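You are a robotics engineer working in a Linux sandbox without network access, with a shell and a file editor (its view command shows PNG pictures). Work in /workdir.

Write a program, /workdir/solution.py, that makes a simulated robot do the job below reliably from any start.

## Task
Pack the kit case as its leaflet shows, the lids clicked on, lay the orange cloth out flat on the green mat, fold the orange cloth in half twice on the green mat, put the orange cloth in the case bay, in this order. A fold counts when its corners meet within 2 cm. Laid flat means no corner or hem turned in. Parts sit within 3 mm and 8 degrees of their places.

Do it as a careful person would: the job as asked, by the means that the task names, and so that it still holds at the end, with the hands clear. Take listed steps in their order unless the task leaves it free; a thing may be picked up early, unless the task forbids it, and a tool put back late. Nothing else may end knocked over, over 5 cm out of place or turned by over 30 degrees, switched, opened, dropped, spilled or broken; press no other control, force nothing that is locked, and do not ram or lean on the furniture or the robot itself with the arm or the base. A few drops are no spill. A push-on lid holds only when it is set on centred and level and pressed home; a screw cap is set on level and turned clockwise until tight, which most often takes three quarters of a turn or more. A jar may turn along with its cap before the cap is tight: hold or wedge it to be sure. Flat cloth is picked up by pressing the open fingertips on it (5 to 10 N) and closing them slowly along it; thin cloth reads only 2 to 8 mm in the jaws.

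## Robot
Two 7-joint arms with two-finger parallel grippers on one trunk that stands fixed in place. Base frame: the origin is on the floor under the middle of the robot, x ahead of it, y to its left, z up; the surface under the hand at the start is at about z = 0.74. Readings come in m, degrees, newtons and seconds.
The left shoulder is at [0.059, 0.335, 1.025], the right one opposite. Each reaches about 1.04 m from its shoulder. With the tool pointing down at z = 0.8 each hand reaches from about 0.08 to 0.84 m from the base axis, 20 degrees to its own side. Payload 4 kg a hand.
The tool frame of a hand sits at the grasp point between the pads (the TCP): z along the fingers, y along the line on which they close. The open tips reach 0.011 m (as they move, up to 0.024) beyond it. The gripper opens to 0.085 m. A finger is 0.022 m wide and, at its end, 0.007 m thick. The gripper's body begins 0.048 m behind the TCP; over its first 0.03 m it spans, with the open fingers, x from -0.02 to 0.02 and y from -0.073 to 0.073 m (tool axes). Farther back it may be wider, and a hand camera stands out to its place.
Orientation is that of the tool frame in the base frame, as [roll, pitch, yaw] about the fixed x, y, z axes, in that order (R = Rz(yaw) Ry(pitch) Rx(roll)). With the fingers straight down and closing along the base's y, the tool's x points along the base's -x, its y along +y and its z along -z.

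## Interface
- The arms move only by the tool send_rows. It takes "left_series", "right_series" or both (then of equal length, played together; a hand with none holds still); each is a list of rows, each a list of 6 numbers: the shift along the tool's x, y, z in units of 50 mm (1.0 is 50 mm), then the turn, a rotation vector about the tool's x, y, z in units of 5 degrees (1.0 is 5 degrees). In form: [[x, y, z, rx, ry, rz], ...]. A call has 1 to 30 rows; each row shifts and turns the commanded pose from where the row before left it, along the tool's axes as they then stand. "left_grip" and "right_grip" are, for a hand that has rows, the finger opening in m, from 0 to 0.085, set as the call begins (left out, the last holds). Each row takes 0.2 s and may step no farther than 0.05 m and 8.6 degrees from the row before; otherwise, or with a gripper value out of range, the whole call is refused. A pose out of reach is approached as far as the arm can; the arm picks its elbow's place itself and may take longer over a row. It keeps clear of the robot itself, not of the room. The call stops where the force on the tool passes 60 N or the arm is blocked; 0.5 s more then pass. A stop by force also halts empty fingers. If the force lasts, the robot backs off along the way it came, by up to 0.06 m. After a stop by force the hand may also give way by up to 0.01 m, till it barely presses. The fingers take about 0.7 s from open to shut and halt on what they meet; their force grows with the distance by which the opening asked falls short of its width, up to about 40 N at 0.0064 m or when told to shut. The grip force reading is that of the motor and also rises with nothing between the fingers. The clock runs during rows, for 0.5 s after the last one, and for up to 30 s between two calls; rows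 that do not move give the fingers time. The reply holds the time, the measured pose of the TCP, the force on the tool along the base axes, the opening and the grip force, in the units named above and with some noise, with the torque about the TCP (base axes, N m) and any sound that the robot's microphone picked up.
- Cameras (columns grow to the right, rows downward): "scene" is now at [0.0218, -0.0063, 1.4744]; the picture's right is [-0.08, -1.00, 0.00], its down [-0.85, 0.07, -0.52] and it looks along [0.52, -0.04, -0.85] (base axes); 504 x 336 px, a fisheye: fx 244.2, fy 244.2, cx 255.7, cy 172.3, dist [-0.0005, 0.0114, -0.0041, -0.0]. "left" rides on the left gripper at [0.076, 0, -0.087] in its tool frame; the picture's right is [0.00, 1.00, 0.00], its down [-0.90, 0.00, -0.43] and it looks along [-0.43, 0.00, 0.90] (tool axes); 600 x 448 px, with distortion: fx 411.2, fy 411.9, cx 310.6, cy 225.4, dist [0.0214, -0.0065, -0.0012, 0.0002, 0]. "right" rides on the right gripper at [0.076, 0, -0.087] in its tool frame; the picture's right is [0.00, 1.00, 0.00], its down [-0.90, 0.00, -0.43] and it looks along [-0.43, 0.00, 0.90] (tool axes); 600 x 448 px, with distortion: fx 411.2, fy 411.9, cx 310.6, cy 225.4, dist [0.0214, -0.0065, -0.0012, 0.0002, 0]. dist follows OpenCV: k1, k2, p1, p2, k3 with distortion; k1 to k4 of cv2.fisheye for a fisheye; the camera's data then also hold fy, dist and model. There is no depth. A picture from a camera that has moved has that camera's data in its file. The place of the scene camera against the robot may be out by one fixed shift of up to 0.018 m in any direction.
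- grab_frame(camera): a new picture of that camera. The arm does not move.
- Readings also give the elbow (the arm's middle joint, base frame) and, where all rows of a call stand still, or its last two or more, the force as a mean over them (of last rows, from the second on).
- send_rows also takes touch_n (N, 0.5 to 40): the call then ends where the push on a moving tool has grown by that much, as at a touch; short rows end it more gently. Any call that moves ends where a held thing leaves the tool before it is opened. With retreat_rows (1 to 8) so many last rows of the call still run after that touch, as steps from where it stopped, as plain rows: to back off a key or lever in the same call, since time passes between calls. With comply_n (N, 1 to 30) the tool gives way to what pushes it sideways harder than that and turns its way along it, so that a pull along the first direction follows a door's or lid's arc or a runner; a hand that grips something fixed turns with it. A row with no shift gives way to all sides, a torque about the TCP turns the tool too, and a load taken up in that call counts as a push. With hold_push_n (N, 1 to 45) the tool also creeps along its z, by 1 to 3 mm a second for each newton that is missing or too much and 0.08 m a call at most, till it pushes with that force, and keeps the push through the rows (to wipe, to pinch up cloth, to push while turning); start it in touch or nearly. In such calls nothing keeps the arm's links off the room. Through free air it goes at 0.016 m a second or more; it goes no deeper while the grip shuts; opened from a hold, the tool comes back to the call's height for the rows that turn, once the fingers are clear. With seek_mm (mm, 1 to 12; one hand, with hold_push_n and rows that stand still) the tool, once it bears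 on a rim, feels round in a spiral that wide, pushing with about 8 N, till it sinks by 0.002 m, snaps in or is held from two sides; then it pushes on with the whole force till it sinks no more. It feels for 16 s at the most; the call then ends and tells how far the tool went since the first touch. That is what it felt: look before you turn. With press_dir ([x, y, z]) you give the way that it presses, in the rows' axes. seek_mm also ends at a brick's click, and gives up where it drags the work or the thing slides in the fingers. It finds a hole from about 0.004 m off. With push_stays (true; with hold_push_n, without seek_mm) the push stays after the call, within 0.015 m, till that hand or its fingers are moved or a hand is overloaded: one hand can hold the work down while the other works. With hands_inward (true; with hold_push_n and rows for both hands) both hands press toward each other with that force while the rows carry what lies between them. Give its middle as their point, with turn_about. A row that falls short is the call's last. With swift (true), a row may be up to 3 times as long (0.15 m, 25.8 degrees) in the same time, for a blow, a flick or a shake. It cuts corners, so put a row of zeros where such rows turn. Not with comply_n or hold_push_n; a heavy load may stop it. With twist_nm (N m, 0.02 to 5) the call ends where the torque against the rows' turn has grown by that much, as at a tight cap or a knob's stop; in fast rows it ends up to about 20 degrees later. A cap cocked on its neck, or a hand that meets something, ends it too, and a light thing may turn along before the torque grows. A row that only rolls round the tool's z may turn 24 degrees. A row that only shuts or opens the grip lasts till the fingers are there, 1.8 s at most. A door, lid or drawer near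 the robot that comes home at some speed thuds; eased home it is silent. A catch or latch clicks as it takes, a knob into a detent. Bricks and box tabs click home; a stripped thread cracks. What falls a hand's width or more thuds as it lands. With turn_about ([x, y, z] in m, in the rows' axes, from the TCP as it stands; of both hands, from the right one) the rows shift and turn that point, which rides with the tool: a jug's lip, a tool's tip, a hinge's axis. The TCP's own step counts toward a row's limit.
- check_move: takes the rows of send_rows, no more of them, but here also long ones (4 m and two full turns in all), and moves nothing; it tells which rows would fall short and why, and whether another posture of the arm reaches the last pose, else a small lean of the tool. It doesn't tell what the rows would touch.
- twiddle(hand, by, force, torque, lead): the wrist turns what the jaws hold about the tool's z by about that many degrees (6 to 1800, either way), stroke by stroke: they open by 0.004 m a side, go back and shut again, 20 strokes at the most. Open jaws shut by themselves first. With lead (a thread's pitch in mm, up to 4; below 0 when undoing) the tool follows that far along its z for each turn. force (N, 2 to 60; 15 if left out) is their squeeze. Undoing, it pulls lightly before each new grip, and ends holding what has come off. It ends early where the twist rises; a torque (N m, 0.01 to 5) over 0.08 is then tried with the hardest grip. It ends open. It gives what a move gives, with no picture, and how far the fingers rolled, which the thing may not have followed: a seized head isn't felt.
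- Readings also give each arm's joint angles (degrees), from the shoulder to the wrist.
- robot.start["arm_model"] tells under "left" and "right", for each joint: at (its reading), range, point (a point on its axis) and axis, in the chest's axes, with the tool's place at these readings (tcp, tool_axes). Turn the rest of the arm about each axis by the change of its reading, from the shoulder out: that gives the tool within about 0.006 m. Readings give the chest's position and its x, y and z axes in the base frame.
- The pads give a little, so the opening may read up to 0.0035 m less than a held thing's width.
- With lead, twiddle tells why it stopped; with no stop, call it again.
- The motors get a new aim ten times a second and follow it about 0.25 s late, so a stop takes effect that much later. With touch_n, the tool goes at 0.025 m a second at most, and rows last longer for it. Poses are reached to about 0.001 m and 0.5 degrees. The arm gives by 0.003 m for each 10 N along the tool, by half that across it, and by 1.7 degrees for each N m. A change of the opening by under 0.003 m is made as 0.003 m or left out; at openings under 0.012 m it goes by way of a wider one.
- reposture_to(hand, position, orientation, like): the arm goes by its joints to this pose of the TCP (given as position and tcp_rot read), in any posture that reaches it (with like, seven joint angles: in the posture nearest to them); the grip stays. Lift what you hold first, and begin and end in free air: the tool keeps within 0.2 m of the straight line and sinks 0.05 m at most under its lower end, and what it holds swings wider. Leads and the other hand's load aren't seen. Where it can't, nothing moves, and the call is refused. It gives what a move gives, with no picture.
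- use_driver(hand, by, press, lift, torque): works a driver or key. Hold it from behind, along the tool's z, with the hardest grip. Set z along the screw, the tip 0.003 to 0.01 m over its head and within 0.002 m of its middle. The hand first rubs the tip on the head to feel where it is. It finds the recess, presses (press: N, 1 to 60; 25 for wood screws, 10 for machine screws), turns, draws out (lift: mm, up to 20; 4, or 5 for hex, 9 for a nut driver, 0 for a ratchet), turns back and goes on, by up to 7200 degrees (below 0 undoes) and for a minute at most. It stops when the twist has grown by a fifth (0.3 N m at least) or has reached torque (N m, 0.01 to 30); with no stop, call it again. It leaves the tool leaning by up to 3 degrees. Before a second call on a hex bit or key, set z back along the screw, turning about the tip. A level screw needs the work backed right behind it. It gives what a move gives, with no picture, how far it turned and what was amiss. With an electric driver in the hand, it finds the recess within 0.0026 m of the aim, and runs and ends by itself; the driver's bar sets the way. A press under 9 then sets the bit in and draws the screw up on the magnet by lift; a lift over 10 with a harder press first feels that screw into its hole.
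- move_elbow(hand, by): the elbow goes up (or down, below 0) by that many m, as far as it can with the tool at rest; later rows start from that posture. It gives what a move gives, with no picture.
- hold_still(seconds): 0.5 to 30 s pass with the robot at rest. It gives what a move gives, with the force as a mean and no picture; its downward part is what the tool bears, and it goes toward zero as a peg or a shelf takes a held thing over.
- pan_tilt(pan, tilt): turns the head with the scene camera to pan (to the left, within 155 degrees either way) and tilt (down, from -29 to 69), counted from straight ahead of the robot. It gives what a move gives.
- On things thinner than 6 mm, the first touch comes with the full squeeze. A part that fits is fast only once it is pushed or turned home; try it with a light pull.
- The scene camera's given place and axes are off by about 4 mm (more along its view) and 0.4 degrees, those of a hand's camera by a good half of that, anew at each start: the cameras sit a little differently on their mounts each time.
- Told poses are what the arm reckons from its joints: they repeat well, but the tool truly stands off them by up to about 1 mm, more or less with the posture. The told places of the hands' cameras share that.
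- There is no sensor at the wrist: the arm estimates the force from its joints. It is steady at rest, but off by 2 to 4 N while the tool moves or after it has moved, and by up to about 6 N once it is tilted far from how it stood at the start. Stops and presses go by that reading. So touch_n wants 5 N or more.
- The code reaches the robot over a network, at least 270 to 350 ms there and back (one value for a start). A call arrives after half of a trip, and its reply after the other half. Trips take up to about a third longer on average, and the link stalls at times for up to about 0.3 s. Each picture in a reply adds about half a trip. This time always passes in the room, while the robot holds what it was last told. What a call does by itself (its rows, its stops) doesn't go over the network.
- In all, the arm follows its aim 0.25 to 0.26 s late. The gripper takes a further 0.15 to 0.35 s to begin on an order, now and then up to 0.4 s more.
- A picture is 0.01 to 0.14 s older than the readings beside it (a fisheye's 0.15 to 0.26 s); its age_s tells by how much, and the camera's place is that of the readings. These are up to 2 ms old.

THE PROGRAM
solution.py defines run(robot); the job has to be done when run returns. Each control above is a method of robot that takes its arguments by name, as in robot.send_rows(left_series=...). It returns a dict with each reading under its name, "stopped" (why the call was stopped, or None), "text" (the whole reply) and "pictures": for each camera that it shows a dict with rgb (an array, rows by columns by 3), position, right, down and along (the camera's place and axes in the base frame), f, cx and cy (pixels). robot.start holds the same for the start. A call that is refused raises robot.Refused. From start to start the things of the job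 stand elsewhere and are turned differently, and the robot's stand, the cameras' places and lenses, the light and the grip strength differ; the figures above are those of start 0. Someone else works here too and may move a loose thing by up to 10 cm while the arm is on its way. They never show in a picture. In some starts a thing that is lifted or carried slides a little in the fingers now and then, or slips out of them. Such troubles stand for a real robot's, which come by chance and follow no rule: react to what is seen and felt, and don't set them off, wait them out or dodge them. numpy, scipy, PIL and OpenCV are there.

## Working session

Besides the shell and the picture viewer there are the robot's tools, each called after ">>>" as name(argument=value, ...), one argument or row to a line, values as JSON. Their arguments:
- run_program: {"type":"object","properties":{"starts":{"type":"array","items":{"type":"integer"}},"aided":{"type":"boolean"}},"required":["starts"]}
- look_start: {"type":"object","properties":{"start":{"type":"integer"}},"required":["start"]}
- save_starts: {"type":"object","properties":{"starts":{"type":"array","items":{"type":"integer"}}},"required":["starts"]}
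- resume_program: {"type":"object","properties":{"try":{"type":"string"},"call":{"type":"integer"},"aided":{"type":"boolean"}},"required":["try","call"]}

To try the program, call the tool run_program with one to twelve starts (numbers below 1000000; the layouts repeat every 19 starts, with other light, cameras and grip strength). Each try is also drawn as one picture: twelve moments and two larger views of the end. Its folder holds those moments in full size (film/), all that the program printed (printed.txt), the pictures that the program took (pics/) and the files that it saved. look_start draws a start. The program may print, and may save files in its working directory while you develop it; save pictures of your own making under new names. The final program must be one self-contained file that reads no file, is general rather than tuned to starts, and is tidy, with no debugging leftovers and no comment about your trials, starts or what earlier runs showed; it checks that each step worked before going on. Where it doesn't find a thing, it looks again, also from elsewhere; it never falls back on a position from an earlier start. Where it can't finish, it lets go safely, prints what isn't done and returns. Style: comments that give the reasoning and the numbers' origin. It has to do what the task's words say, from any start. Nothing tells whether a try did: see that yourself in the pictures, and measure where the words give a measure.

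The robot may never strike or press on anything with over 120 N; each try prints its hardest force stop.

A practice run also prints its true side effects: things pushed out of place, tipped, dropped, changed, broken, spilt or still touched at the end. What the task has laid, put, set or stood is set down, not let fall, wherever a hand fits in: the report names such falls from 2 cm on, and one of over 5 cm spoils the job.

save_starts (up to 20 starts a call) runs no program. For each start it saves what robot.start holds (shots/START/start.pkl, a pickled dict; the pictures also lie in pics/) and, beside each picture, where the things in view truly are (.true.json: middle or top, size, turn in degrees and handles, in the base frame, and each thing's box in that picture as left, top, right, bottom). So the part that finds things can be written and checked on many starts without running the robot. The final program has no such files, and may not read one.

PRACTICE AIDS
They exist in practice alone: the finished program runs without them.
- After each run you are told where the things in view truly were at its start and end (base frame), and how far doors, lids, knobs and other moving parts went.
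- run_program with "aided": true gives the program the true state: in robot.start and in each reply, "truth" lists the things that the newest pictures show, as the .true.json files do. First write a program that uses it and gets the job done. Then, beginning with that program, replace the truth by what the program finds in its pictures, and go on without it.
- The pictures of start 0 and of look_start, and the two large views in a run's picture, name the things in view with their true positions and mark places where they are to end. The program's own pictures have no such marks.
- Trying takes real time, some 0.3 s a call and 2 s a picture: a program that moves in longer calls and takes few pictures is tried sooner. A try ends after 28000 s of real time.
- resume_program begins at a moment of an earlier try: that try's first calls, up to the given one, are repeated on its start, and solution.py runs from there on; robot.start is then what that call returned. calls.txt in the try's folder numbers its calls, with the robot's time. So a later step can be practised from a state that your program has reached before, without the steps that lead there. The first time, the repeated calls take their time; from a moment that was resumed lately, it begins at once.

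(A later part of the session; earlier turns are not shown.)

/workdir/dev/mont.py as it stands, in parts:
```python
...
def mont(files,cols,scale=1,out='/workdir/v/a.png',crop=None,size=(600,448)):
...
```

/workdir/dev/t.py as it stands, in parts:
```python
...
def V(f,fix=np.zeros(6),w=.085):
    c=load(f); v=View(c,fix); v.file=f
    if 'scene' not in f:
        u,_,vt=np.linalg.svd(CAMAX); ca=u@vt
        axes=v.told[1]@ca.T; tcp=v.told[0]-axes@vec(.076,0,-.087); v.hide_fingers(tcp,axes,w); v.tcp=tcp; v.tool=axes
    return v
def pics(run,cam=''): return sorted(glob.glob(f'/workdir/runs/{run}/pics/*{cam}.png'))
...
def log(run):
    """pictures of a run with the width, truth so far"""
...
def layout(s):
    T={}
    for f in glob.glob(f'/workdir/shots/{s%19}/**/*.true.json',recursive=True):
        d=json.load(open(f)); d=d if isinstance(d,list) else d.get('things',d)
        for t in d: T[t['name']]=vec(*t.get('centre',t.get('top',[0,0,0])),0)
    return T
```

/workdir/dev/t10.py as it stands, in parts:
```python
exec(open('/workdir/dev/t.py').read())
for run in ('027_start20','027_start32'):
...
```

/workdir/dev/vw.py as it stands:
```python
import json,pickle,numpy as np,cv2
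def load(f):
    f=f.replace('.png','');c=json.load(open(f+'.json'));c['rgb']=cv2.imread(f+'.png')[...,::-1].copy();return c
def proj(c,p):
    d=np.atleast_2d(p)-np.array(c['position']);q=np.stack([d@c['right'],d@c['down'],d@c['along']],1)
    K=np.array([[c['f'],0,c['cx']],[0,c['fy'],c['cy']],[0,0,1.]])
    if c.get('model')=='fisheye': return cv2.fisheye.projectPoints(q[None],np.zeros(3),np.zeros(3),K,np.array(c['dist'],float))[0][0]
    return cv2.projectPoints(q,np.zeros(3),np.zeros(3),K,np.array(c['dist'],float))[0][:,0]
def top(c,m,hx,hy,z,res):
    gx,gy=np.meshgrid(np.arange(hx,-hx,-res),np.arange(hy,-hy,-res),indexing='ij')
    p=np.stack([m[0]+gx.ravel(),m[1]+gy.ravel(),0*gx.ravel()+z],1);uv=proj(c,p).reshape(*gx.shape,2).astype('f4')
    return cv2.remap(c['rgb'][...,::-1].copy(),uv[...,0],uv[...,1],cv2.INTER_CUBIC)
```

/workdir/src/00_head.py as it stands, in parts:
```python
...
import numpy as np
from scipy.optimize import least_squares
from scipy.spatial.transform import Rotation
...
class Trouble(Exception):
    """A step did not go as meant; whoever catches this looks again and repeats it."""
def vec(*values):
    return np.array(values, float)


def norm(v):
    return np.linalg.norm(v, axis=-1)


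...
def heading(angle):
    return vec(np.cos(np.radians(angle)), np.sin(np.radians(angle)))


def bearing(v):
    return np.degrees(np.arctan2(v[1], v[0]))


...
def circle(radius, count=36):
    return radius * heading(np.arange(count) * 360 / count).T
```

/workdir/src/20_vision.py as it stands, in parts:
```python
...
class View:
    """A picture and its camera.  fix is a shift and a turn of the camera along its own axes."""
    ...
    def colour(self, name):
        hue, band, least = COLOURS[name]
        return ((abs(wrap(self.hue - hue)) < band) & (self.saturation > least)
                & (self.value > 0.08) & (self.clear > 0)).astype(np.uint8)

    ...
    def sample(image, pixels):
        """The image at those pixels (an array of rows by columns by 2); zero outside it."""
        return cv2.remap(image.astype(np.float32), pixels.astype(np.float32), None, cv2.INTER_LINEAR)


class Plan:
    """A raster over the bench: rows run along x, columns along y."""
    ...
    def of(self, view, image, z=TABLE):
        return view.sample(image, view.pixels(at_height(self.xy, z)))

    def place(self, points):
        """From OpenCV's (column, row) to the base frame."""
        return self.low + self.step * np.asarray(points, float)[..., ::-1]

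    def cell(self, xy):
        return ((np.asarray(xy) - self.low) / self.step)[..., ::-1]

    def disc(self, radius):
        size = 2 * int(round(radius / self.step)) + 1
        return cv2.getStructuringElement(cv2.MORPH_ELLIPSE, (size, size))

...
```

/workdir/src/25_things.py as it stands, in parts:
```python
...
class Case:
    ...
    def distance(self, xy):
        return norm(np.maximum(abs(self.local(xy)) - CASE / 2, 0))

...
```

```bash
cd /workdir; cat dev/heaps.py; cat dev/mont.py; for r in runs/02[2-7]*; do echo $r $(ls $r/pics | wc -l); done; python3 -c "
import json,glob
for f in sorted(glob.glob('shots/0/**/*.true.json',recursive=True))[:1]:
    d=json.load(open(f)); d=d if isinstance(d,list) else d.get('things',d)
    for t in d:
        if 'cloth' in t['name'] or 'mat' in t['name'] or 'bay' in t['name']: print(t)
"; tail -5 runs/027_start20/calls.txt; tail -5 runs/027_start20/log.txt | cut -c1-250
```

```text
import json,pickle,numpy as np,cv2,sys
sys.path.insert(0,'/workdir/dev')
def proj(c,p):
    d=np.atleast_2d(p)-np.array(c['position']);q=np.stack([d@c['right'],d@c['down'],d@c['along']],1)
    K=np.array([[c['f'],0,c['cx']],[0,c['fy'],c['cy']],[0,0,1.]])
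    return cv2.projectPoints(q,np.zeros(3),np.zeros(3),K,np.array(c['dist'],float))[0][:,0]
ims=[]
for n in range(19):
    s=pickle.load(open(f'/workdir/shots/{n}/start.pkl','rb'));c=s['pictures']['right']
    j=json.load(open(f'/workdir/shots/{n}/pics/000_scene.true.json'));T={t['name']:t for t in (j if isinstance(j,list) else j['things'])}
    t=T['orange cloth'];m=t['centre'];N=260
    gx,gy=np.meshgrid(np.linspace(.16,-.16,N),np.linspace(.16,-.16,N),indexing='ij')
    p=np.stack([m[0]+gx.ravel(),m[1]+gy.ravel(),0*gx.ravel()+.748],1);uv=proj(c,p).reshape(N,N,2).astype('f4')
    im=cv2.remap(c['rgb'][...,::-1].copy(),uv[...,0],uv[...,1],cv2.INTER_LINEAR)
    for k,q in enumerate(t['own_corners']):
        u=(int((.16-(q[1]-m[1]))/.32*N),int((.16-(q[0]-m[0]))/.32*N));cv2.circle(im,u,3,(255,255,0),1);cv2.putText(im,f'{k}:{(q[2]-.74)*1000:.0f}',(u[0]+4,u[1]+10),0,.35,(255,255,255),1)
    cv2.putText(im,str(n),(3,14),0,.5,(0,255,255),1);ims.append(im)
ims.append(im*0)
cv2.imwrite('/workdir/v/a.png',np.vstack([np.hstack(ims[i:i+5]) for i in range(0,20,5)]))
import cv2,numpy as np,sys,glob
def mont(files,cols,scale=1,out='/workdir/v/a.png',crop=None,size=(600,448)):
    ims=[]
    for f in files:
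        im=cv2.imread(f) if isinstance(f,str) else f
        if crop and im.shape[:2]==(448,600): im=im[crop[1]:crop[3],crop[0]:crop[2]]
        if im.shape[:2]==(336,504): im=im[20:260,100:420]
        s=size if not crop else (crop[2]-crop[0],crop[3]-crop[1])
        im=cv2.resize(im,(int(s[0]*scale),int(s[1]*scale)),interpolation=cv2.INTER_AREA if scale<1 else cv2.INTER_CUBIC)
        if isinstance(f,str): cv2.putText(im,f.split('_start')[-1].replace('/pics/',' ').replace('.png',''),(3,14),0,.5,(0,255,255),1)
        ims.append(im)
    while len(ims)%cols: ims.append(ims[0]*0)
    cv2.imwrite(out,np.vstack([np.hstack(ims[i:i+cols]) for i in range(0,len(ims),cols)]))
if __name__=='__main__':
    fs=[f for g in sys.argv[3:] for f in sorted(glob.glob(g))]
    mont(fs,int(sys.argv[1]),float(sys.argv[2])); print(len(fs))
runs/022_start1 42
runs/022_start10 42
runs/022_start3 42
runs/022_start6 8
runs/023_start1 72
runs/024_start1 2
runs/025_start1 22
runs/026_start20 312
runs/026_start22 312
runs/026_start24 312
runs/026_start26 312
runs/027_start20 136
runs/027_start27 136
runs/027_start29 136
runs/027_start32 136
{'name': 'orange cloth', 'centre': [0.657, -0.2, 0.758], 'corners': [[0.774, -0.268, 0.741], [0.707, -0.113, 0.741], [0.542, -0.182, 0.741], [0.614, -0.3, 0.741]], 'top_z': 0.799, 'own_corners': [[0.542, -0.182, 0.741], [0.614, -0.3, 0.741], [0.774, -0.268, 0.741], [0.694, -0.141, 0.741]], 'lies_open': 0.33}
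{'name': 'green mat', 'top': [0.535, -0.215, 0.74], 'size': [0.41, 0.46], 'yaw': -90.0}
{'name': 'case bay', 'top': [0.621, 0.15, 0.746], 'size': [0.228, 0.172], 'yaw': -90.0}
191 359.0 s send_rows
192 359.3 s grab_frame
193 361.0 s grab_frame
194 362.9 s send_rows
195 366.6 s send_rows
TROUBLE the dark pusher is not to be found
193 pic left 229_left
194 l 0.4939 -0.1085 1.0594 180 25 0 F 0.5 1.1 0.5 w 0.0605 0.1 q 31 39 -53 62 54 85 -77 t 362.9 595  
PACKED 6
195 l 0.3995 0.3988 0.9988 180 0 -0 F 1.0 0.5 0.5 w 0.0851 0.0 q -70 28 -85 101 28 76 -20 t 366.6 600  
```

```bash
cd /workdir; python3 dev/heaps.py
```

```text
(no output)
```

View /workdir/v/a.png

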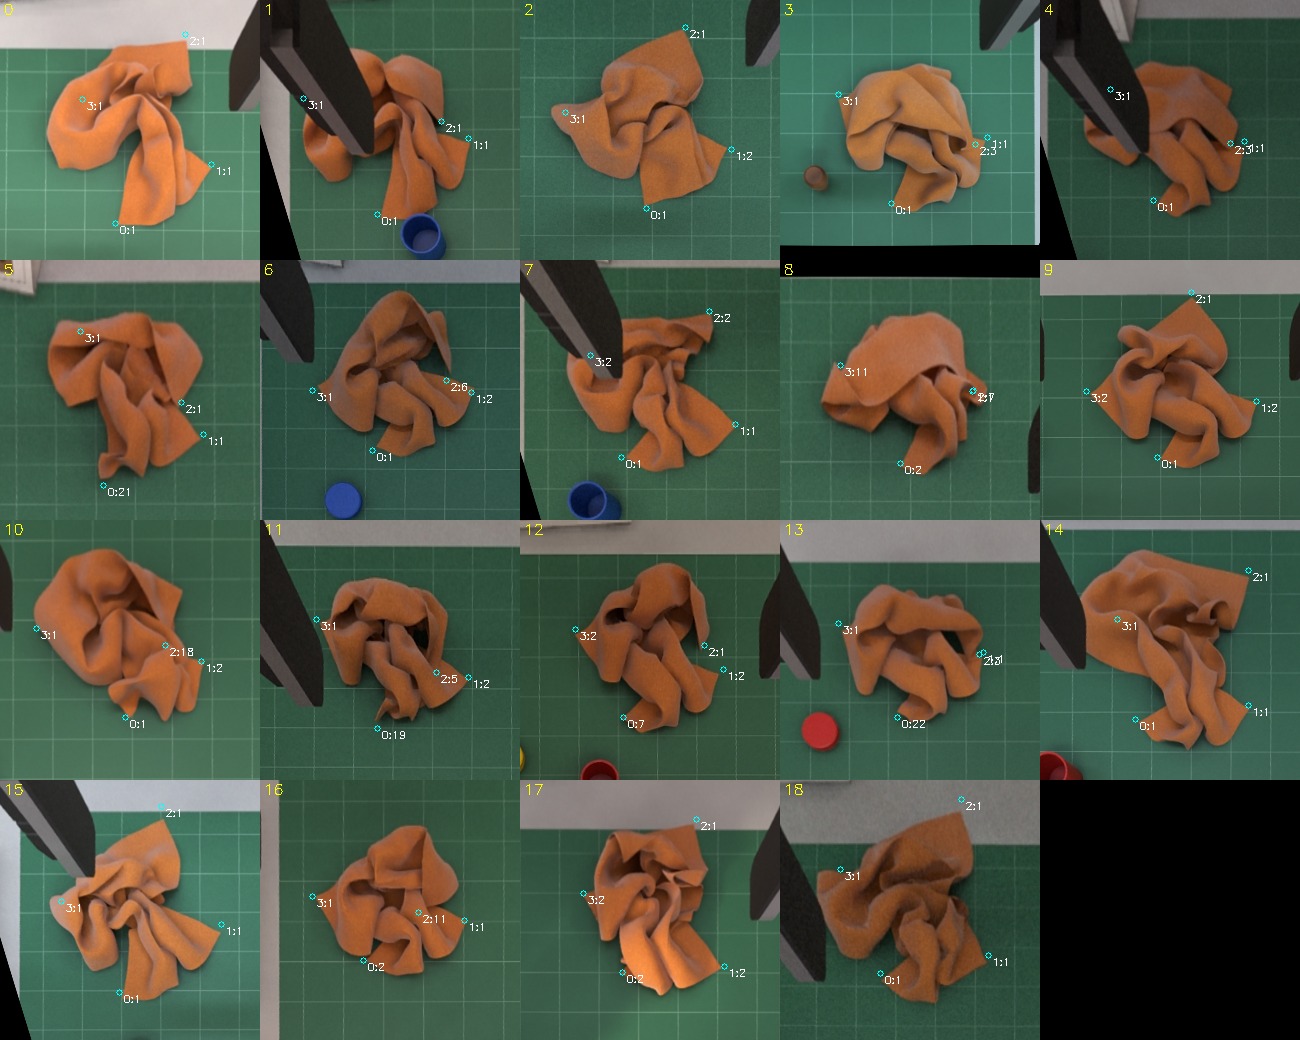

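```bash
cd /workdir; cat dev/x6.py; echo ----; sed -n 1,200p dev/lib1.py; echo ---; cat dev/x13.py; ls runs/008_start5/pics | grep png | tr '\n' ' '; grep -i corner runs/008_start5/log.txt | cut -c1-220 | tail -5
```

```text
def run(robot):
    b=Bot(robot); b.look('right'); b.look('scene'); mat=V(*b.truth['green mat']['top'])
    s={h:b.pose(h) for h in H}
    for h in H: b.log(h,b.last)
    for h in H: s[h][2]=0.7465
    b.play({h:[s[h]+V(0.01,0,0,0,0,0),s[h]+V(0.015,0,0,0,0,0)] for h in H},{h:0.05 for h in H}); b.look('left');b.look('right')
    for dx in (0.03,0.045,0.06):
        b.go2({h:s[h]+V(dx,0,0,0,0,0) for h in H},speed=0.04); b.look('left');b.look('right')
    b.go2({h:reach(h,b.pose(h)+V(0,0,0.05,0,0,0)) for h in H},speed=0.1,still=0)
    overview(b,mat)
----
SH={'left':V(0.06,0.335,1.025),'right':V(0.06,-0.335,1.025)}; SG={'left':1,'right':-1}
ang=lambda d:np.degrees(np.arctan2(d[1],d[0]))
dirv=lambda a:V(np.cos(np.radians(a)),np.sin(np.radians(a)))
def span(h,a):
    p,R=frame(a); return np.linalg.norm(p-0.3095*R[:,2]-SH[h])
def reach(h,a,along=None,lim=0.70):
    a=a.copy(); u=unit((a[:3]-SH[h])[:2])
    if along is not None: u=along*np.sign(along@u)
    for k in range(50):
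        if span(h,a)<=lim: break
        a[4:]+=u
    return a
def clear_mat(b):
    mat=V(*b.truth['green mat']['top']); bay=V(*b.truth['case bay']['top']); k=0
    for n,t in list(b.truth.items()):
        if ('pot' in n or 'pusher' in n) and t['centre'][1]<mat[1]+0.23:
            c=t['centre']; z=t['foot_top_z'][1]-0.014-(0.01 if 'lid' not in n else 0)
            b.go('left',P([c[0],c[1],0.84],180),grip=0.07,speed=0.22); b.go('left',P([c[0],c[1],z],180)); b.grip('left',0.0); b.by('left',[0,0,0.1],still=0)
            q=bay+V(-0.04,0.07-0.07*k,0);k+=1
            b.go('left',reach('left',P([q[0],q[1],z+0.1],90),lim=0.73),still=0); b.go('left',P([q[0],q[1],z+0.007],90)); b.grip('left',0.06); b.by('left',[0,0,0.12],still=0)
def stance(b):
    for h in H:
        if b.last[h+'_joint angles'][6]<0:
            b.up(b.r.reposture_to(hand=h,position=[0.45,0.3*SG[h],1.05],orientation=[180,0,0],like=[0,15,0,90,0,70,0]));b.log(h,b.last,'repost')
    b.go2({h:P([0.42,0.30*SG[h],1.0],180*SG[h]) for h in H},speed=0.22)
def pinch(b,h,p,yaw,w=0.04,lean=None,f=7,zs=0.83,z0=0.752):
    a=P([p[0],p[1],0.74],yaw)
    if lean is None: a=reach(h,a,dirv(yaw),0.715)
    else: a[4:]=lean
    up=a.copy();up[2]=zs
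    b.go(h,reach(h,up,lim=0.72),grip=w,still=0)
    a[2]=z0; b.go(h,a,speed=0.12)
    a[2]=0.73; b.go(h,a,touch_n=5,speed=0.025,still=0)
    return b.grip(h,0.0,n=2,hold_push_n=f,tag='PINCH')
def overview(b,mat,h='right'):
    o='left' if h=='right' else 'right'
    b.go2({o:P([0.42,0.36*SG[o],0.98],180*SG[o]),h:reach(h,P([mat[0]-0.08,mat[1],1.06],180*SG[h],(25,0)))},{k:0.085 for k in H},speed=0.22)
    return b.look(h)
def both(b,x,y,z,w,yaws,lean=(0,0),speed=0.15,**k):
    return b.go2({h:reach(h,P([x,y+SG[h]*w,z],yaws[h],(lean[0],-SG[h]*lean[1]))) for h in H},speed=speed,**k)
def tip_pinch(b,h,c,a,bite=0.029,w=0.036,yaw=None,**k):
    d=dirv(a); yaw=SG[h]*270+a if yaw is None else yaw
    r=pinch(b,h,c[:2]+d*(bite-w/2),yaw,w=w,zs=0.80,**k)
    b.by(h,[0,0,0.008],grip=0.0,speed=0.05,tag='GRIP')
def release(b,hs,w=0.03,out=V(0.01,0,0.06)):
    b.play({h:[b.pose(h)]*2 for h in hs},{h:w for h in hs})
    b.go2({h:reach(h,b.pose(h)+np.r_[out,0,0,0]) for h in hs},speed=0.1,still=0)
def pair(b,pts,yaws,lean=(0,0),**k):
    return b.go2({h:reach(h,P(pts[h],yaws[h],(lean[0],-SG[h]*lean[1]))) for h in H},**k)
---
def run(robot):
    b=Bot(robot); b.look('right'); C=b.corners()
    b.go('right',P([0.42,-0.35,1.0],-180),still=0)
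    c=C[3,:2]; d=unit(V(1,1))
    a=reach('left',P([*(c-d*0.04),0.80],225),lim=0.72); b.go('left',a,grip=0.0); b.look('left')
    a[2]=0.7455; b.go('left',a,speed=0.08)
    a[:2]=c-d*0.012; b.go('left',a,speed=0.03)
    b.play({'left':[b.pose('left')]*12},hold_push_n=25,tag='PINCH')
    b.by('left',[0,0,0.06]); b.look('left'); b.look('left')
056_right.png 057_right.png 058_scene.png 059_scene.png 066_scene.png 073_scene.png 076_scene.png 083_left.png 087_left.png 089_right.png 090_scene.png 097_scene.png 104_scene.png 106_left.png 107_scene.png 110_left.png 113_right.png 
```

```bash
cd /workdir; python3 - <<'E'
import json,glob,numpy as np
for s in range(19):
    T={}
    for f in glob.glob(f'shots/{s}/**/*.true.json',recursive=True):
        d=json.load(open(f)); d=d if isinstance(d,list) else d.get('things',d)
        for t in d: T[t['name']]=t
    m=np.array(T['green mat']['top'][:2]); C=np.array(T['orange cloth']['own_corners'])[:,:2]
    lf=[t for n,t in T.items() if 'leaf' in n]
    print(s,m,'c0',(C[0]-m).round(2),'L%.2f R%.2f'%(np.hypot(*(C[0]-(.059,.335))),np.hypot(*(C[0]-(.059,-.335)))),'c1',(C[1]-m).round(2),'L%.2f R%.2f'%(np.hypot(*(C[1]-(.059,.335))),np.hypot(*(C[1]-(.059,-.335)))),'d%.2f'%np.hypot(*(C[0]-C[1])),(np.array(lf[0].get('centre',lf[0].get('top'))[:2])-m).round(2) if lf else '')
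print(lf, list(T))
E
```

```text
0 [ 0.535 -0.215] c0 [0.01 0.03] L0.71 R0.51 c1 [ 0.08 -0.08] L0.84 R0.56 d0.14 
1 [ 0.635 -0.165] c0 [-0.06  0.09] L0.66 R0.58 c1 [ 0.03 -0.02] L0.80 R0.63 d0.15 
2 [ 0.585 -0.115] c0 [-0.06 -0.02] L0.66 R0.51 c1 [ 0.01 -0.12] L0.78 R0.55 d0.13 
3 [ 0.535 -0.115] c0 [-0.04 -0.02] L0.64 R0.48 c1 [ 0.04 -0.14] L0.78 R0.52 d0.14 
4 [ 0.585 -0.165] c0 [-0.01  0.07] L0.67 R0.57 c1 [ 0.06 -0.05] L0.80 R0.60 d0.13 
5 [ 0.685 -0.115] c0 [-0.03  0.02] L0.74 R0.64 c1 [ 0.03 -0.11] L0.86 R0.67 d0.14 
6 [ 0.535 -0.265] c0 [0.03 0.06] L0.74 R0.52 c1 [ 0.1  -0.06] L0.88 R0.58 d0.14 
7 [ 0.585 -0.165] c0 [-0.01  0.08] L0.67 R0.57 c1 [ 0.03 -0.06] L0.79 R0.57 d0.15 
8 [ 0.685 -0.115] c0 [-0.01 -0.01] L0.77 R0.65 c1 [ 0.08 -0.1 ] L0.89 R0.71 d0.13 
9 [ 0.535 -0.215] c0 [ 0.02 -0.02] L0.76 R0.51 c1 [ 0.09 -0.15] L0.90 R0.57 d0.14 
10 [ 0.685 -0.065] c0 [-0.07 -0.02] L0.69 R0.61 c1 [-0.01 -0.11] L0.81 R0.64 d0.12 
11 [ 0.685 -0.115] c0 [-0.    0.04] L0.74 R0.67 c1 [ 0.06 -0.07] L0.86 R0.70 d0.13 
12 [ 0.585 -0.115] c0 [0.02 0.02] L0.69 R0.59 c1 [ 0.08 -0.1 ] L0.82 R0.61 d0.14 
13 [ 0.585 -0.165] c0 [0.03 0.01] L0.74 R0.58 c1 [ 0.11 -0.1 ] L0.87 R0.64 d0.13 
14 [ 0.635 -0.115] c0 [-0.01  0.04] L0.70 R0.62 c1 [ 0.  -0.1] L0.80 R0.59 d0.14 
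15 [ 0.535 -0.115] c0 [-0.01  0.07] L0.60 R0.55 c1 [ 0.07 -0.05] L0.74 R0.57 d0.15 [0.39 0.24]
16 [ 0.535 -0.215] c0 [0.  0.1] L0.66 R0.52 c1 [ 0.05 -0.03] L0.78 R0.53 d0.13 
17 [ 0.535 -0.215] c0 [ 0.05 -0.  ] L0.76 R0.54 c1 [ 0.05 -0.13] L0.86 R0.53 d0.13 
18 [ 0.635 -0.165] c0 [0.06 0.04] L0.78 R0.67 c1 [ 0.08 -0.09] L0.88 R0.66 d0.13 
[] ['red parts pot', 'yellow parts pot', 'blue parts pot', 'dark pusher', 'red pot lid', 'yellow pot lid', 'blue pot lid', 'orange cloth', 'green mat', 'case bay', 'kit case', 'black lock pack', 'red lock pack']
```

```bash
cd /workdir; python3 dev/mont.py 3 0.8 runs/008_start5/pics/083_left.png runs/008_start5/pics/089_right.png runs/008_start5/pics/097_scene.png runs/008_start5/pics/106_left.png runs/008_start5/pics/110_left.png runs/008_start5/pics/113_right.png; cut -c1-200 runs/008_start5/log.txt | tail -48 | head -60; cat dev/x5.py
```

```text
6
 r [ 0.5898 -0.2416  0.9512] [-270.    0.   15.] F [0.5, -0.2, 1.3] w 0.0015 19.6 q [6, 33, 11, 75, -22, 73, -79] t 116.8 93 
 l [0.5392 0.0123 1.0989] [270.   0. -15.] F [-0.1, -1.9, -2.5] w 0.0015 19.6 q [28, 31, 5, 52, -16, 90, -114] t 118.9 102 
 r [ 0.5399 -0.2419  1.0995] [-270.   -0.   15.] F [0.9, 1.2, -1.6] w 0.0015 19.6 q [7, 23, 12, 65, -20, 93, -86] t 118.9 102 
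look scene [[0.544, 0.001, 0.755], [0.562, -0.235, 0.77], [0.54, -0.243, 1.1], [0.539, 0.014, 1.105]] 0.06 1.109
 l [0.4004 0.0127 1.1012] [270.  -0. -15.] F [1.5, -5.9, -0.8] w 0.0015 19.7 q [36, 13, 3, 78, -13, 80, -121] t 121.2 112 
 r [ 0.4001 -0.2423  1.0992] [-270.   -0.   15.] F [2.8, 2.0, -2.3] w 0.0015 19.9 q [10, 3, 11, 91, -15, 86, -87] t 121.2 112 
 l [0.4014 0.0126 0.8506] [270.  -0. -15.] F [1.4, -5.8, 1.0] w 0.0015 20.4 q [33, 27, 0, 108, -20, 37, -108] t 124.1 123 
 r [ 0.3996 -0.2445  0.8508] [-270.    0.   15.] F [1.1, 3.9, 1.4] w 0.0015 19.6 q [6, 20, 8, 121, -27, 42, -67] t 124.1 123 
 l [0.4792 0.0125 0.78  ] [270.   0. -10.] F [1.1, -5.3, -1.7] w 0.0015 19.7 q [33, 41, 2, 95, -16, 38, -108] t 125.7 130 
 r [ 0.4805 -0.2438  0.7804] [-270.    0.   10.] F [-0.7, 2.0, 0.0] w 0.0015 19.4 q [10, 35, 9, 110, -26, 36, -71] t 125.7 130 
 l [0.8096 0.0142 0.7654] [270.  19.  -8.] F [0.0, -3.6, -0.9] w 0.0015 19.5 q [25, 69, 11, 38, -13, 52, -107] t 129.4 149 
 r [ 0.8095 -0.2415  0.7639] [-270.   11.    2.] F [-0.4, 2.1, 1.1] w 0.0015 20.6 q [12, 68, 19, 38, -21, 64, -88] t 129.4 149 
 l [0.8208 0.013  0.7465] [270.  21.  -9.] F [0.3, -2.6, -1.0] w 0.0015 19.6 q [25, 71, 11, 39, -13, 47, -106] t 130.8 155 
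 r [ 0.8203 -0.2426  0.747 ] [-270.   12.    1.] F [0.5, 1.4, 1.1] w 0.0015 20.2 q [12, 70, 20, 37, -21, 62, -89] t 130.8 155 
look left [[0.49, 0.015, 0.745], [0.484, -0.238, 0.741], [0.82, -0.244, 0.747], [0.819, 0.014, 0.751]] 0.98 0.753
 l [0.8215 0.0169 0.7467] [270.  21.  -8.] F [-0.3, 2.4, 1.7] w 0.0307 0.1 q [25, 71, 11, 39, -13, 47, -106] t 133.1 165 
 r [ 0.8207 -0.2461  0.7452] [-270.   12.    1.] F [0.8, -2.3, 1.2] w 0.0295 0.0 q [12, 70, 20, 38, -20, 61, -89] t 133.1 165 
 l [0.8309 0.0164 0.8035] [270.  23.  -9.] F [0.7, 2.3, 0.2] w 0.0305 0.0 q [25, 67, 11, 37, -13, 50, -106] t 134.9 171 
 r [ 0.831  -0.2461  0.8048] [-270.   15.    1.] F [0.3, -4.5, 1.9] w 0.0295 0.0 q [12, 65, 20, 38, -20, 62, -89] t 134.9 171 
look left [[0.491, 0.016, 0.745], [0.49, -0.236, 0.741], [0.842, -0.237, 0.742], [0.84, 0.016, 0.751]] 0.99 0.751
 l [0.4197 0.3606 0.9797] [180.  -0.  -0.] F [1.0, 0.4, -1.2] w 0.0853 0.0 q [-13, 10, -9, 103, 1, 66, 3] t 139.4 177 
 r [ 0.6049 -0.1152  1.0613] [-180.   25.    0.] F [0.0, -2.7, -0.5] w 0.0853 0.0 q [32, 20, 7, 79, 9, 57, -29] t 139.4 177 
look right [[0.491, 0.016, 0.745], [0.49, -0.236, 0.741], [0.842, -0.237, 0.742], [0.84, 0.016, 0.751]] 0.99 0.751
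look scene [[0.491, 0.016, 0.745], [0.49, -0.236, 0.741], [0.842, -0.237, 0.742], [0.84, 0.016, 0.751]] 0.99 0.751
 r [ 0.4979 -0.2285  0.7987] [-225.    0.   -0.] F [1.0, -2.3, 0.6] w 0.036 0.0 q [21, 35, 12, 104, -10, 41, -48] t 143.1 185 
 r [ 0.4972 -0.2283  0.7521] [-225.    0.    0.] F [2.6, -3.5, -0.1] w 0.036 0.1 q [19, 40, 10, 105, -12, 34, -47] t 144.5 186 
 r [ 0.4988 -0.2274  0.7404] [-225.    0.    0.] F [0.7, -1.5, 0.3] w 0.036 0.4 q [19, 41, 9, 106, -12, 32, -46] t 146.3 190 ["stopped in row 5 (right hand): the force on the tool changed by as much a
PINCH r [ 0.4993 -0.2281  0.7415] [-225.    0.    0.] F [0.3, -2.1, 6.4] w 0.0025 20.4 q [19, 41, 10, 105, -12, 33, -46] t 148.4 197 
GRIP r [ 0.4982 -0.2287  0.7454] [-225.   -0.   -0.] F [0.5, -1.4, -2.1] w 0.0025 19.8 q [19, 41, 10, 105, -12, 34, -47] t 149.7 203 
look scene [[0.477, 0.005, 0.745], [0.494, -0.235, 0.741], [0.831, -0.244, 0.742], [0.827, 0.008, 0.752]] 0.99 0.756
 l [ 0.4859 -0.003   0.7998] [225.   0.   0.] F [2.0, 0.1, -0.3] w 0.0365 0.1 q [36, 44, -2, 83, 2, 51, -84] t 153.3 218 
 l [ 0.4833 -0.0021  0.7519] [225.  -0.  -0.] F [2.0, 0.7, -0.2] w 0.0365 0.0 q [36, 48, -2, 86, 2, 45, -84] t 154.7 223 
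 l [ 0.485  -0.0026  0.7402] [225.  -0.  -0.] F [0.9, 1.9, 0.7] w 0.0365 0.0 q [36, 49, -3, 86, 3, 44, -85] t 156.5 230 ["stopped in row 5 (left hand): the force on the tool changed by as much as was 
PINCH l [ 0.4853 -0.0056  0.7414] [225.   0.  -0.] F [0.6, -0.1, 7.6] w 0.002 20.1 q [36, 49, -3, 85, 2, 44, -85] t 158.6 239 
GRIP l [ 0.4842 -0.0053  0.7437] [225.   0.  -0.] F [-0.1, -2.6, -1.3] w 0.002 20.1 q [36, 49, -2, 86, 2, 44, -85] t 159.8 245 
look scene [[0.483, -0.007, 0.743], [0.494, -0.233, 0.741], [0.822, -0.231, 0.742], [0.812, 0.022, 0.751]] 0.97 0.756
 l [0.8075 0.0129 0.7565] [270.  18.  -8.] F [2.4, -7.1, -3.4] w 0.002 19.7 q [24, 70, 8, 36, -10, 53, -108] t 165.8 277 
 r [ 0.8185 -0.2222  0.7499] [-270.   12.    2.] F [-0.6, 4.8, 2.0] w 0.0025 19.8 q [13, 70, 22, 37, -24, 62, -88] t 165.8 277 
look left [[0.807, 0.009, 0.757], [0.81, -0.222, 0.745], [0.831, -0.232, 0.741], [0.809, 0.019, 0.746]] 0.47 0.762
look scene [[0.807, 0.009, 0.757], [0.81, -0.222, 0.745], [0.831, -0.232, 0.741], [0.809, 0.019, 0.746]] 0.47 0.762
 l [0.8067 0.0106 0.7555] [270.  18.  -9.] F [0.9, 0.6, 0.3] w 0.03 0.1 q [24, 71, 8, 36, -10, 53, -108] t 169.6 295 
 r [ 0.8183 -0.2199  0.751 ] [-270.   12.    3.] F [0.2, -3.8, -0.5] w 0.0305 0.0 q [13, 70, 22, 37, -24, 62, -88] t 169.6 295 
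 l [0.8192 0.0219 0.8159] [270.  22.  -9.] F [-0.4, 2.0, -2.3] w 0.03 0.0 q [24, 65, 9, 39, -10, 52, -108] t 171.3 299 
 r [ 0.8286 -0.2311  0.8084] [-270.   15.    2.] F [0.3, -1.6, -0.5] w 0.0305 0.0 q [13, 65, 23, 38, -23, 63, -88] t 171.3 299 
look left [[0.796, 0.009, 0.746], [0.807, -0.227, 0.746], [0.837, -0.232, 0.741], [0.81, 0.017, 0.741]] 0.48 0.76
 l [0.4199 0.3611 0.9775] [180.   0.  -0.] F [0.2, -1.0, -1.1] w 0.0848 0.0 q [-14, 10, -10, 103, 1, 65, 3] t 175.8 306 
 r [ 0.6046 -0.1146  1.0601] [-180.   25.    0.] F [0.4, -2.1, -0.6] w 0.0853 0.1 q [35, 20, 11, 80, 7, 57, -28] t 175.8 306 
look right [[0.796, 0.009, 0.746], [0.807, -0.227, 0.746], [0.837, -0.232, 0.741], [0.81, 0.017, 0.741]] 0.48 0.76
def run(robot):
    b=Bot(robot); b.look('right'); b.look('scene'); mat=V(*b.truth['green mat']['top'])
    edge=mat[0]-0.245; y=mat[1]; Y={'left':270,'right':-270}
    def take():
        b.look('scene');C=b.corners(); near=C[np.argsort(C[:,0])[:2]]; near=near[np.argsort(near[:,1])]
        tip_pinch(b,'right',near[0],45)
        b.look('scene');C=b.corners(); near=C[np.argsort(C[:,0])[:2]]; near=near[np.argsort(near[:,1])]
        tip_pinch(b,'left',near[1],-45)
        b.look('scene'); return b.corners()
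    take(); w=0.128
    both(b,edge+0.15,y,0.95,w,Y,(0,15),still=0)
    both(b,edge+0.1,y,1.1,w,Y,(0,15),still=0);b.look('scene')
    both(b,edge-0.04,y,1.1,w,Y,(0,15),still=0)
    both(b,edge-0.04,y,0.85,w,Y,(0,15),still=0)
    both(b,edge+0.04,y,0.78,w,Y,(0,10),still=0)
    both(b,edge+0.37,y,0.765,w,Y,(0,0),speed=0.12,still=0)
    both(b,edge+0.38,y,0.746,w,Y,(0,0)); b.look('left')
    release(b,H); b.look('left')
    overview(b,mat)
    C=take(); far=C[np.argsort(C[:,0])[2:]]; far=far[np.argsort(far[:,1])]
    s={h:b.pose(h) for h in H}; e={'right':far[0]+V(-0.003,0.002,0.006),'left':far[1]+V(-0.003,-0.002,0.006)}
    paths={h:[] for h in H}
    for t in np.linspace(0,1,23)[1:]:
        for h in H:
            u=(1-np.cos(np.pi*t))/2*0.5+t*0.5
            p=s[h][:3]+(e[h]-s[h][:3])*u+V(0,0,0.11*np.sin(np.pi*t))
            paths[h].append(reach(h,P(p,s[h][3]+(Y[h]-s[h][3])*min(1,2*t))))
    b.play({h:paths[h]+[paths[h][-1]] for h in H}); b.look('left'); b.look('scene')
    release(b,H); b.look('left')
    overview(b,mat)
```

View /workdir/v/a.png

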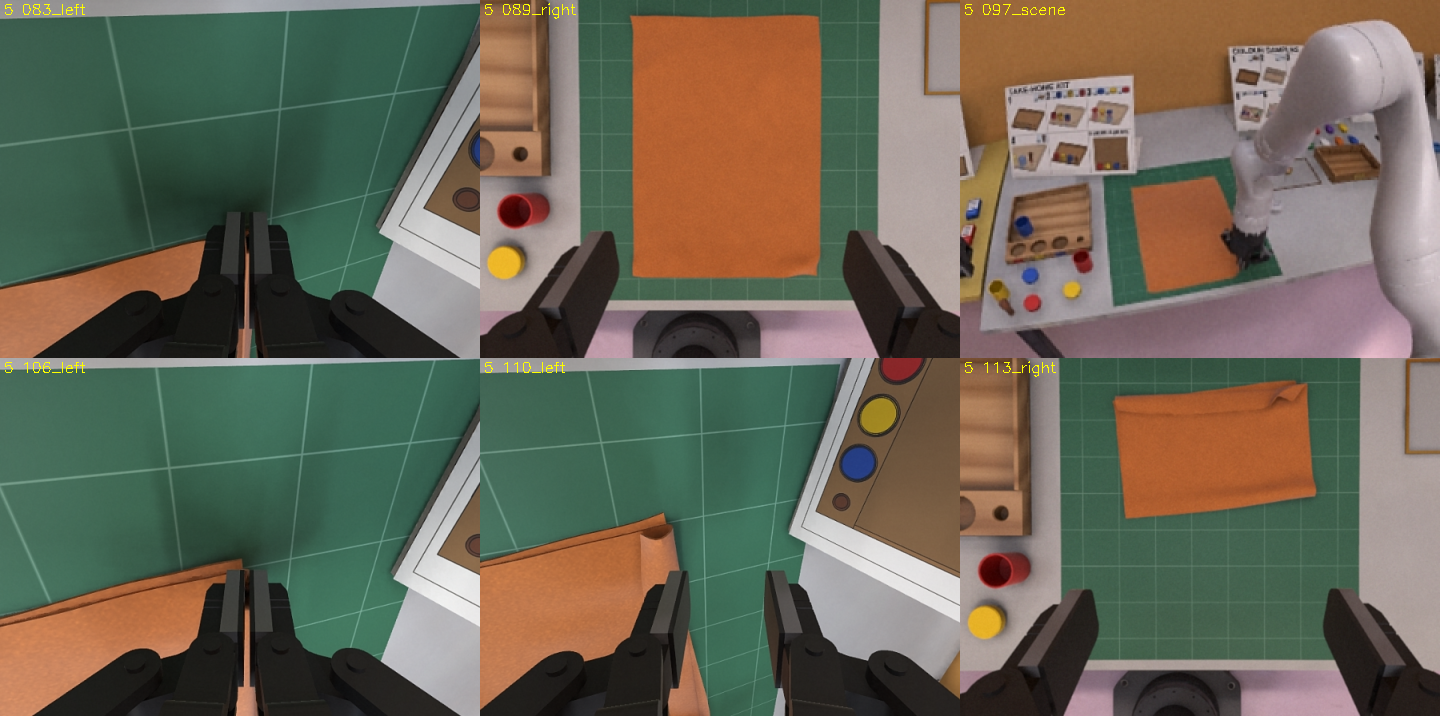

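```bash
cd /workdir; cat > src/35_outline.py <<'E'
# ---------------------------------------------------------------------------------- the cloth's outline

CLOTH = vec(0.351, 0.253)

# inward: the bearing of the corner's bisector.  index: its place along the outline.
Corner = namedtuple('Corner', 'xy inward angle score index')


class Outline:
    """The cloth from above, as a closed line with a point every millimetre."""

    def __init__(self, views, plan, case):
        # Each spot is taken from the camera most nearly above it: folds stand up from the bench.
        seen = np.array([plan.of(view, view.clear) > 0.99 for view in views])
        nearest = np.argmin([norm(plan.xy - view.origin[:2]) for view in views] + 9.0 * ~seen, 0)
        share = np.choose(nearest, [plan.of(view, view.colour('cloth')) for view in views])
        self.shade = np.choose(nearest, [plan.of(view, np.log(view.value + 0.02)) for view in views])
        mask = ((share > 0.5) & (case.distance(plan.xy) > 0.012)).astype(np.uint8)
        mask = cv2.morphologyEx(mask, cv2.MORPH_CLOSE, plan.disc(0.002))
        contours = cv2.findContours(mask, cv2.RETR_EXTERNAL, cv2.CHAIN_APPROX_NONE)[0]
        contour = max(contours, key=cv2.contourArea, default=None)
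        self.area = 0 if contour is None else cv2.contourArea(contour) * plan.step ** 2
        if self.area < 0.02 ** 2:
            raise Trouble('the cloth is not in view')
        self.plan, self.mask = plan, cv2.drawContours(0 * mask, [contour], 0, 1, -1)
        line = gaussian_filter1d(plan.place(contour[:, 0]), 0.001 / plan.step, axis=0, mode='wrap')
        run = np.cumsum(norm(line - np.roll(line, 1, 0)))
        self.points = np.stack([np.interp(np.arange(0, run[-1], 0.001), run, values, period=run[-1])
                                for values in line.T], 1)
        self.cut_off = self.at(cv2.dilate((~seen.any(0)).astype(np.uint8), plan.disc(0.003)), self.points) > 0

    def at(self, image, points):
        return View.sample(image, self.plan.cell(points).reshape(1, -1, 2)).reshape(points.shape[:-1])

    def stretch(self, first, last):
        return self.points[np.arange(first, last + 1) % len(self.points)]

    def corners(self):
        """Points where two straight hems meet, best first.

        A fold also makes a point in the outline, but a blunt one with curved sides, and it is
        shaded where it stands up.  The cloth's own corners are square, sharp and evenly lit.
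        """
        count = len(self.points)
        before, after = np.roll(self.points, 14, 0) - self.points, np.roll(self.points, -14, 0) - self.points
        pointed = (before * after).sum(1) / (norm(before) * norm(after))
        pointed[self.at(self.mask, self.points + (before + after) / 4) < 0.5] = -1
        peaks = (pointed == maximum_filter1d(pointed, 21, mode='wrap')) & (pointed > -0.75) & ~self.cut_off
        found = []
        for index in np.flatnonzero(peaks):
            tip, middles, ways, wobble = self.points[index], [], [], 0
            for hem in (self.stretch(index - 22, index - 4), self.stretch(index + 4, index + 22)):
                _, spread, axes = np.linalg.svd(hem - hem.mean(0))
                middles.append(hem.mean(0))
                ways.append(axes[0] * np.sign(axes[0] @ (hem.mean(0) - tip)))
                wobble += spread[1] / np.sqrt(len(hem)) / 2
            angle = np.degrees(np.arccos(np.clip(ways[0] @ ways[1], -1, 1)))
            runs = np.linalg.lstsq(np.stack([ways[0], -ways[1]], 1), middles[1] - middles[0], rcond=None)[0]
            meeting = middles[0] + runs[0] * ways[0]
            blunt = norm(self.stretch(index - 6, index + 6) - meeting).min()
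            inward = bearing(ways[0] + ways[1])
            fan = heading(inward + np.linspace(-0.33, 0.33, 7) * angle).T
            uneven = self.at(self.shade, tip + np.linspace(0.006, 0.028, 8)[:, None, None] * fan).std()
            FEAT.append((tip, angle, wobble, blunt, uneven))
            misses = vec((angle - 88) / 22, wobble / 0.0005, max(blunt - 0.0015, 0) / 0.002, uneven / 0.06)
            found.append(Corner(meeting if blunt < 0.004 else tip, inward, angle, 1 / (1 + misses @ misses / 4), index))
        return sorted(found, key=lambda corner: -corner.score)


E
sed -i 's/^from scipy.optimize import least_squares/from scipy.ndimage import gaussian_filter1d, maximum_filter1d\nfrom scipy.optimize import least_squares/' src/00_head.py
cat > dev/t11.py <<'E'
exec(open('/workdir/dev/t.py').read())
FEAT=[]
def truth(s):
    T={}
    for f in glob.glob(f'/workdir/shots/{s%19}/**/*.true.json',recursive=True):
        d=json.load(open(f)); d=d if isinstance(d,list) else d.get('things',d)
        for t in d: T[t['name']]=t
    return T
def draw(o,view,C=None,size=.34,mid=None,px=340):
    mid=o.points.mean(0) if mid is None else mid; P=Plan(mid-size/2,mid+size/2-1e-6,size/px)
    im=np.dstack([P.of(view,view.rgb[...,k]) for k in(2,1,0)]).astype(np.uint8)[::-1,::-1].copy()
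    u=lambda xy:tuple((px-1-P.cell(xy)).round().astype(int).tolist())
    for p in o.points[::3]: im[min(max(u(p)[1],0),px-1),min(max(u(p)[0],0),px-1)]=(255,255,255)
    if C is not None:
        for c in C: cv2.circle(im,u(vec(*c[:2])),5,(255,255,0),1)
    for c in o.corners()[:6]:
        cv2.line(im,u(c.xy),u(c.xy+.015*heading(c.inward)),(0,0,0),1); cv2.putText(im,'%d'%(c.score*100),u(c.xy-.014*heading(c.inward)+vec(-.004,.008)),0,.4,(0,255,255),1)
    return im
if __name__=='__main__':
  ims=[]
  for run in ['022_start1','022_start10','022_start3','026_start20','026_start22','026_start24','026_start26','027_start27','027_start29','027_start32']:
    s=int(run.split('start')[1]); T=truth(s); f=pics(run,'left')[0]; v=V(f)
    mat=vec(*T['green mat']['top'][:2]); case=Case(vec(*T['kit case']['centre'][:2]),0)
    FEAT.clear(); o=Outline([v],Plan(mat-.33,mat+.33,.001),case); C=vec(*T['orange cloth']['own_corners']); cs=o.corners()
    print(run,round(o.area/CLOTH.prod(),2),o.cut_off.mean().round(2))
    for tip,a,w,b,u in FEAT:
        d=norm(C[:,:2]-tip); print('   ','TRUE%d'%d.argmin() if d.min()<.012 else '     ','%4.0f %.2f %.1f %.3f  d%.0f'%(a,w*1e3,b*1e3,u,d.min()*1e3))
    ims.append(draw(o,v,C,.3,px=300))
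  mont(ims,5,1,size=(300,300))
E
python3 dev/t11.py
```

```text
022_start1 0.07 0.6
            70 0.49 3.8 0.109  d82
022_start10 0.03 0.0
            61 0.68 0.5 0.269  d204
            89 0.17 1.0 0.212  d233
            90 0.00 0.5 0.061  d302
            90 0.00 0.8 0.050  d285
022_start3 0.01 0.03
             0 0.00 115739.2 0.064  d209
026_start20 0.06 0.61
            77 0.61 2.5 0.134  d83
026_start22 0.01 0.02
             0 0.00 6.7 0.025  d241
             0 0.00 6.3 0.024  d241
             0 0.00 5.3 0.024  d240
             0 0.00 4.3 0.023  d240
             0 0.00 3.3 0.021  d239
             0 0.00 2.3 0.022  d238
             0 0.00 1.4 0.022  d238
             0 0.00 0.6 0.023  d237
             0 0.00 0.9 0.022  d237
             0 0.00 1.8 0.022  d238
             0 0.00 2.7 0.021  d239
             0 0.00 3.7 0.022  d239
             0 0.00 4.7 0.024  d240
             0 0.00 5.7 0.023  d240
026_start24 0.02 0.0
            85 0.37 0.2 0.264  d195
            89 0.18 1.9 0.218  d201
            82 0.45 1.6 0.075  d288
            81 0.50 1.8 0.108  d286
026_start26 0.12 0.45
           114 0.89 1.8 0.268  d42
           114 0.63 5.1 0.263  d38
           105 0.33 1.7 0.063  d47
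027_start27 0.01 0.17
            85 0.33 1.2 0.067  d285
            85 0.36 1.3 0.117  d279
027_start29 0.03 0.4
            59 0.52 0.3 0.359  d203
            90 0.00 0.7 0.144  d285
027_start32 0.03 0.72
```

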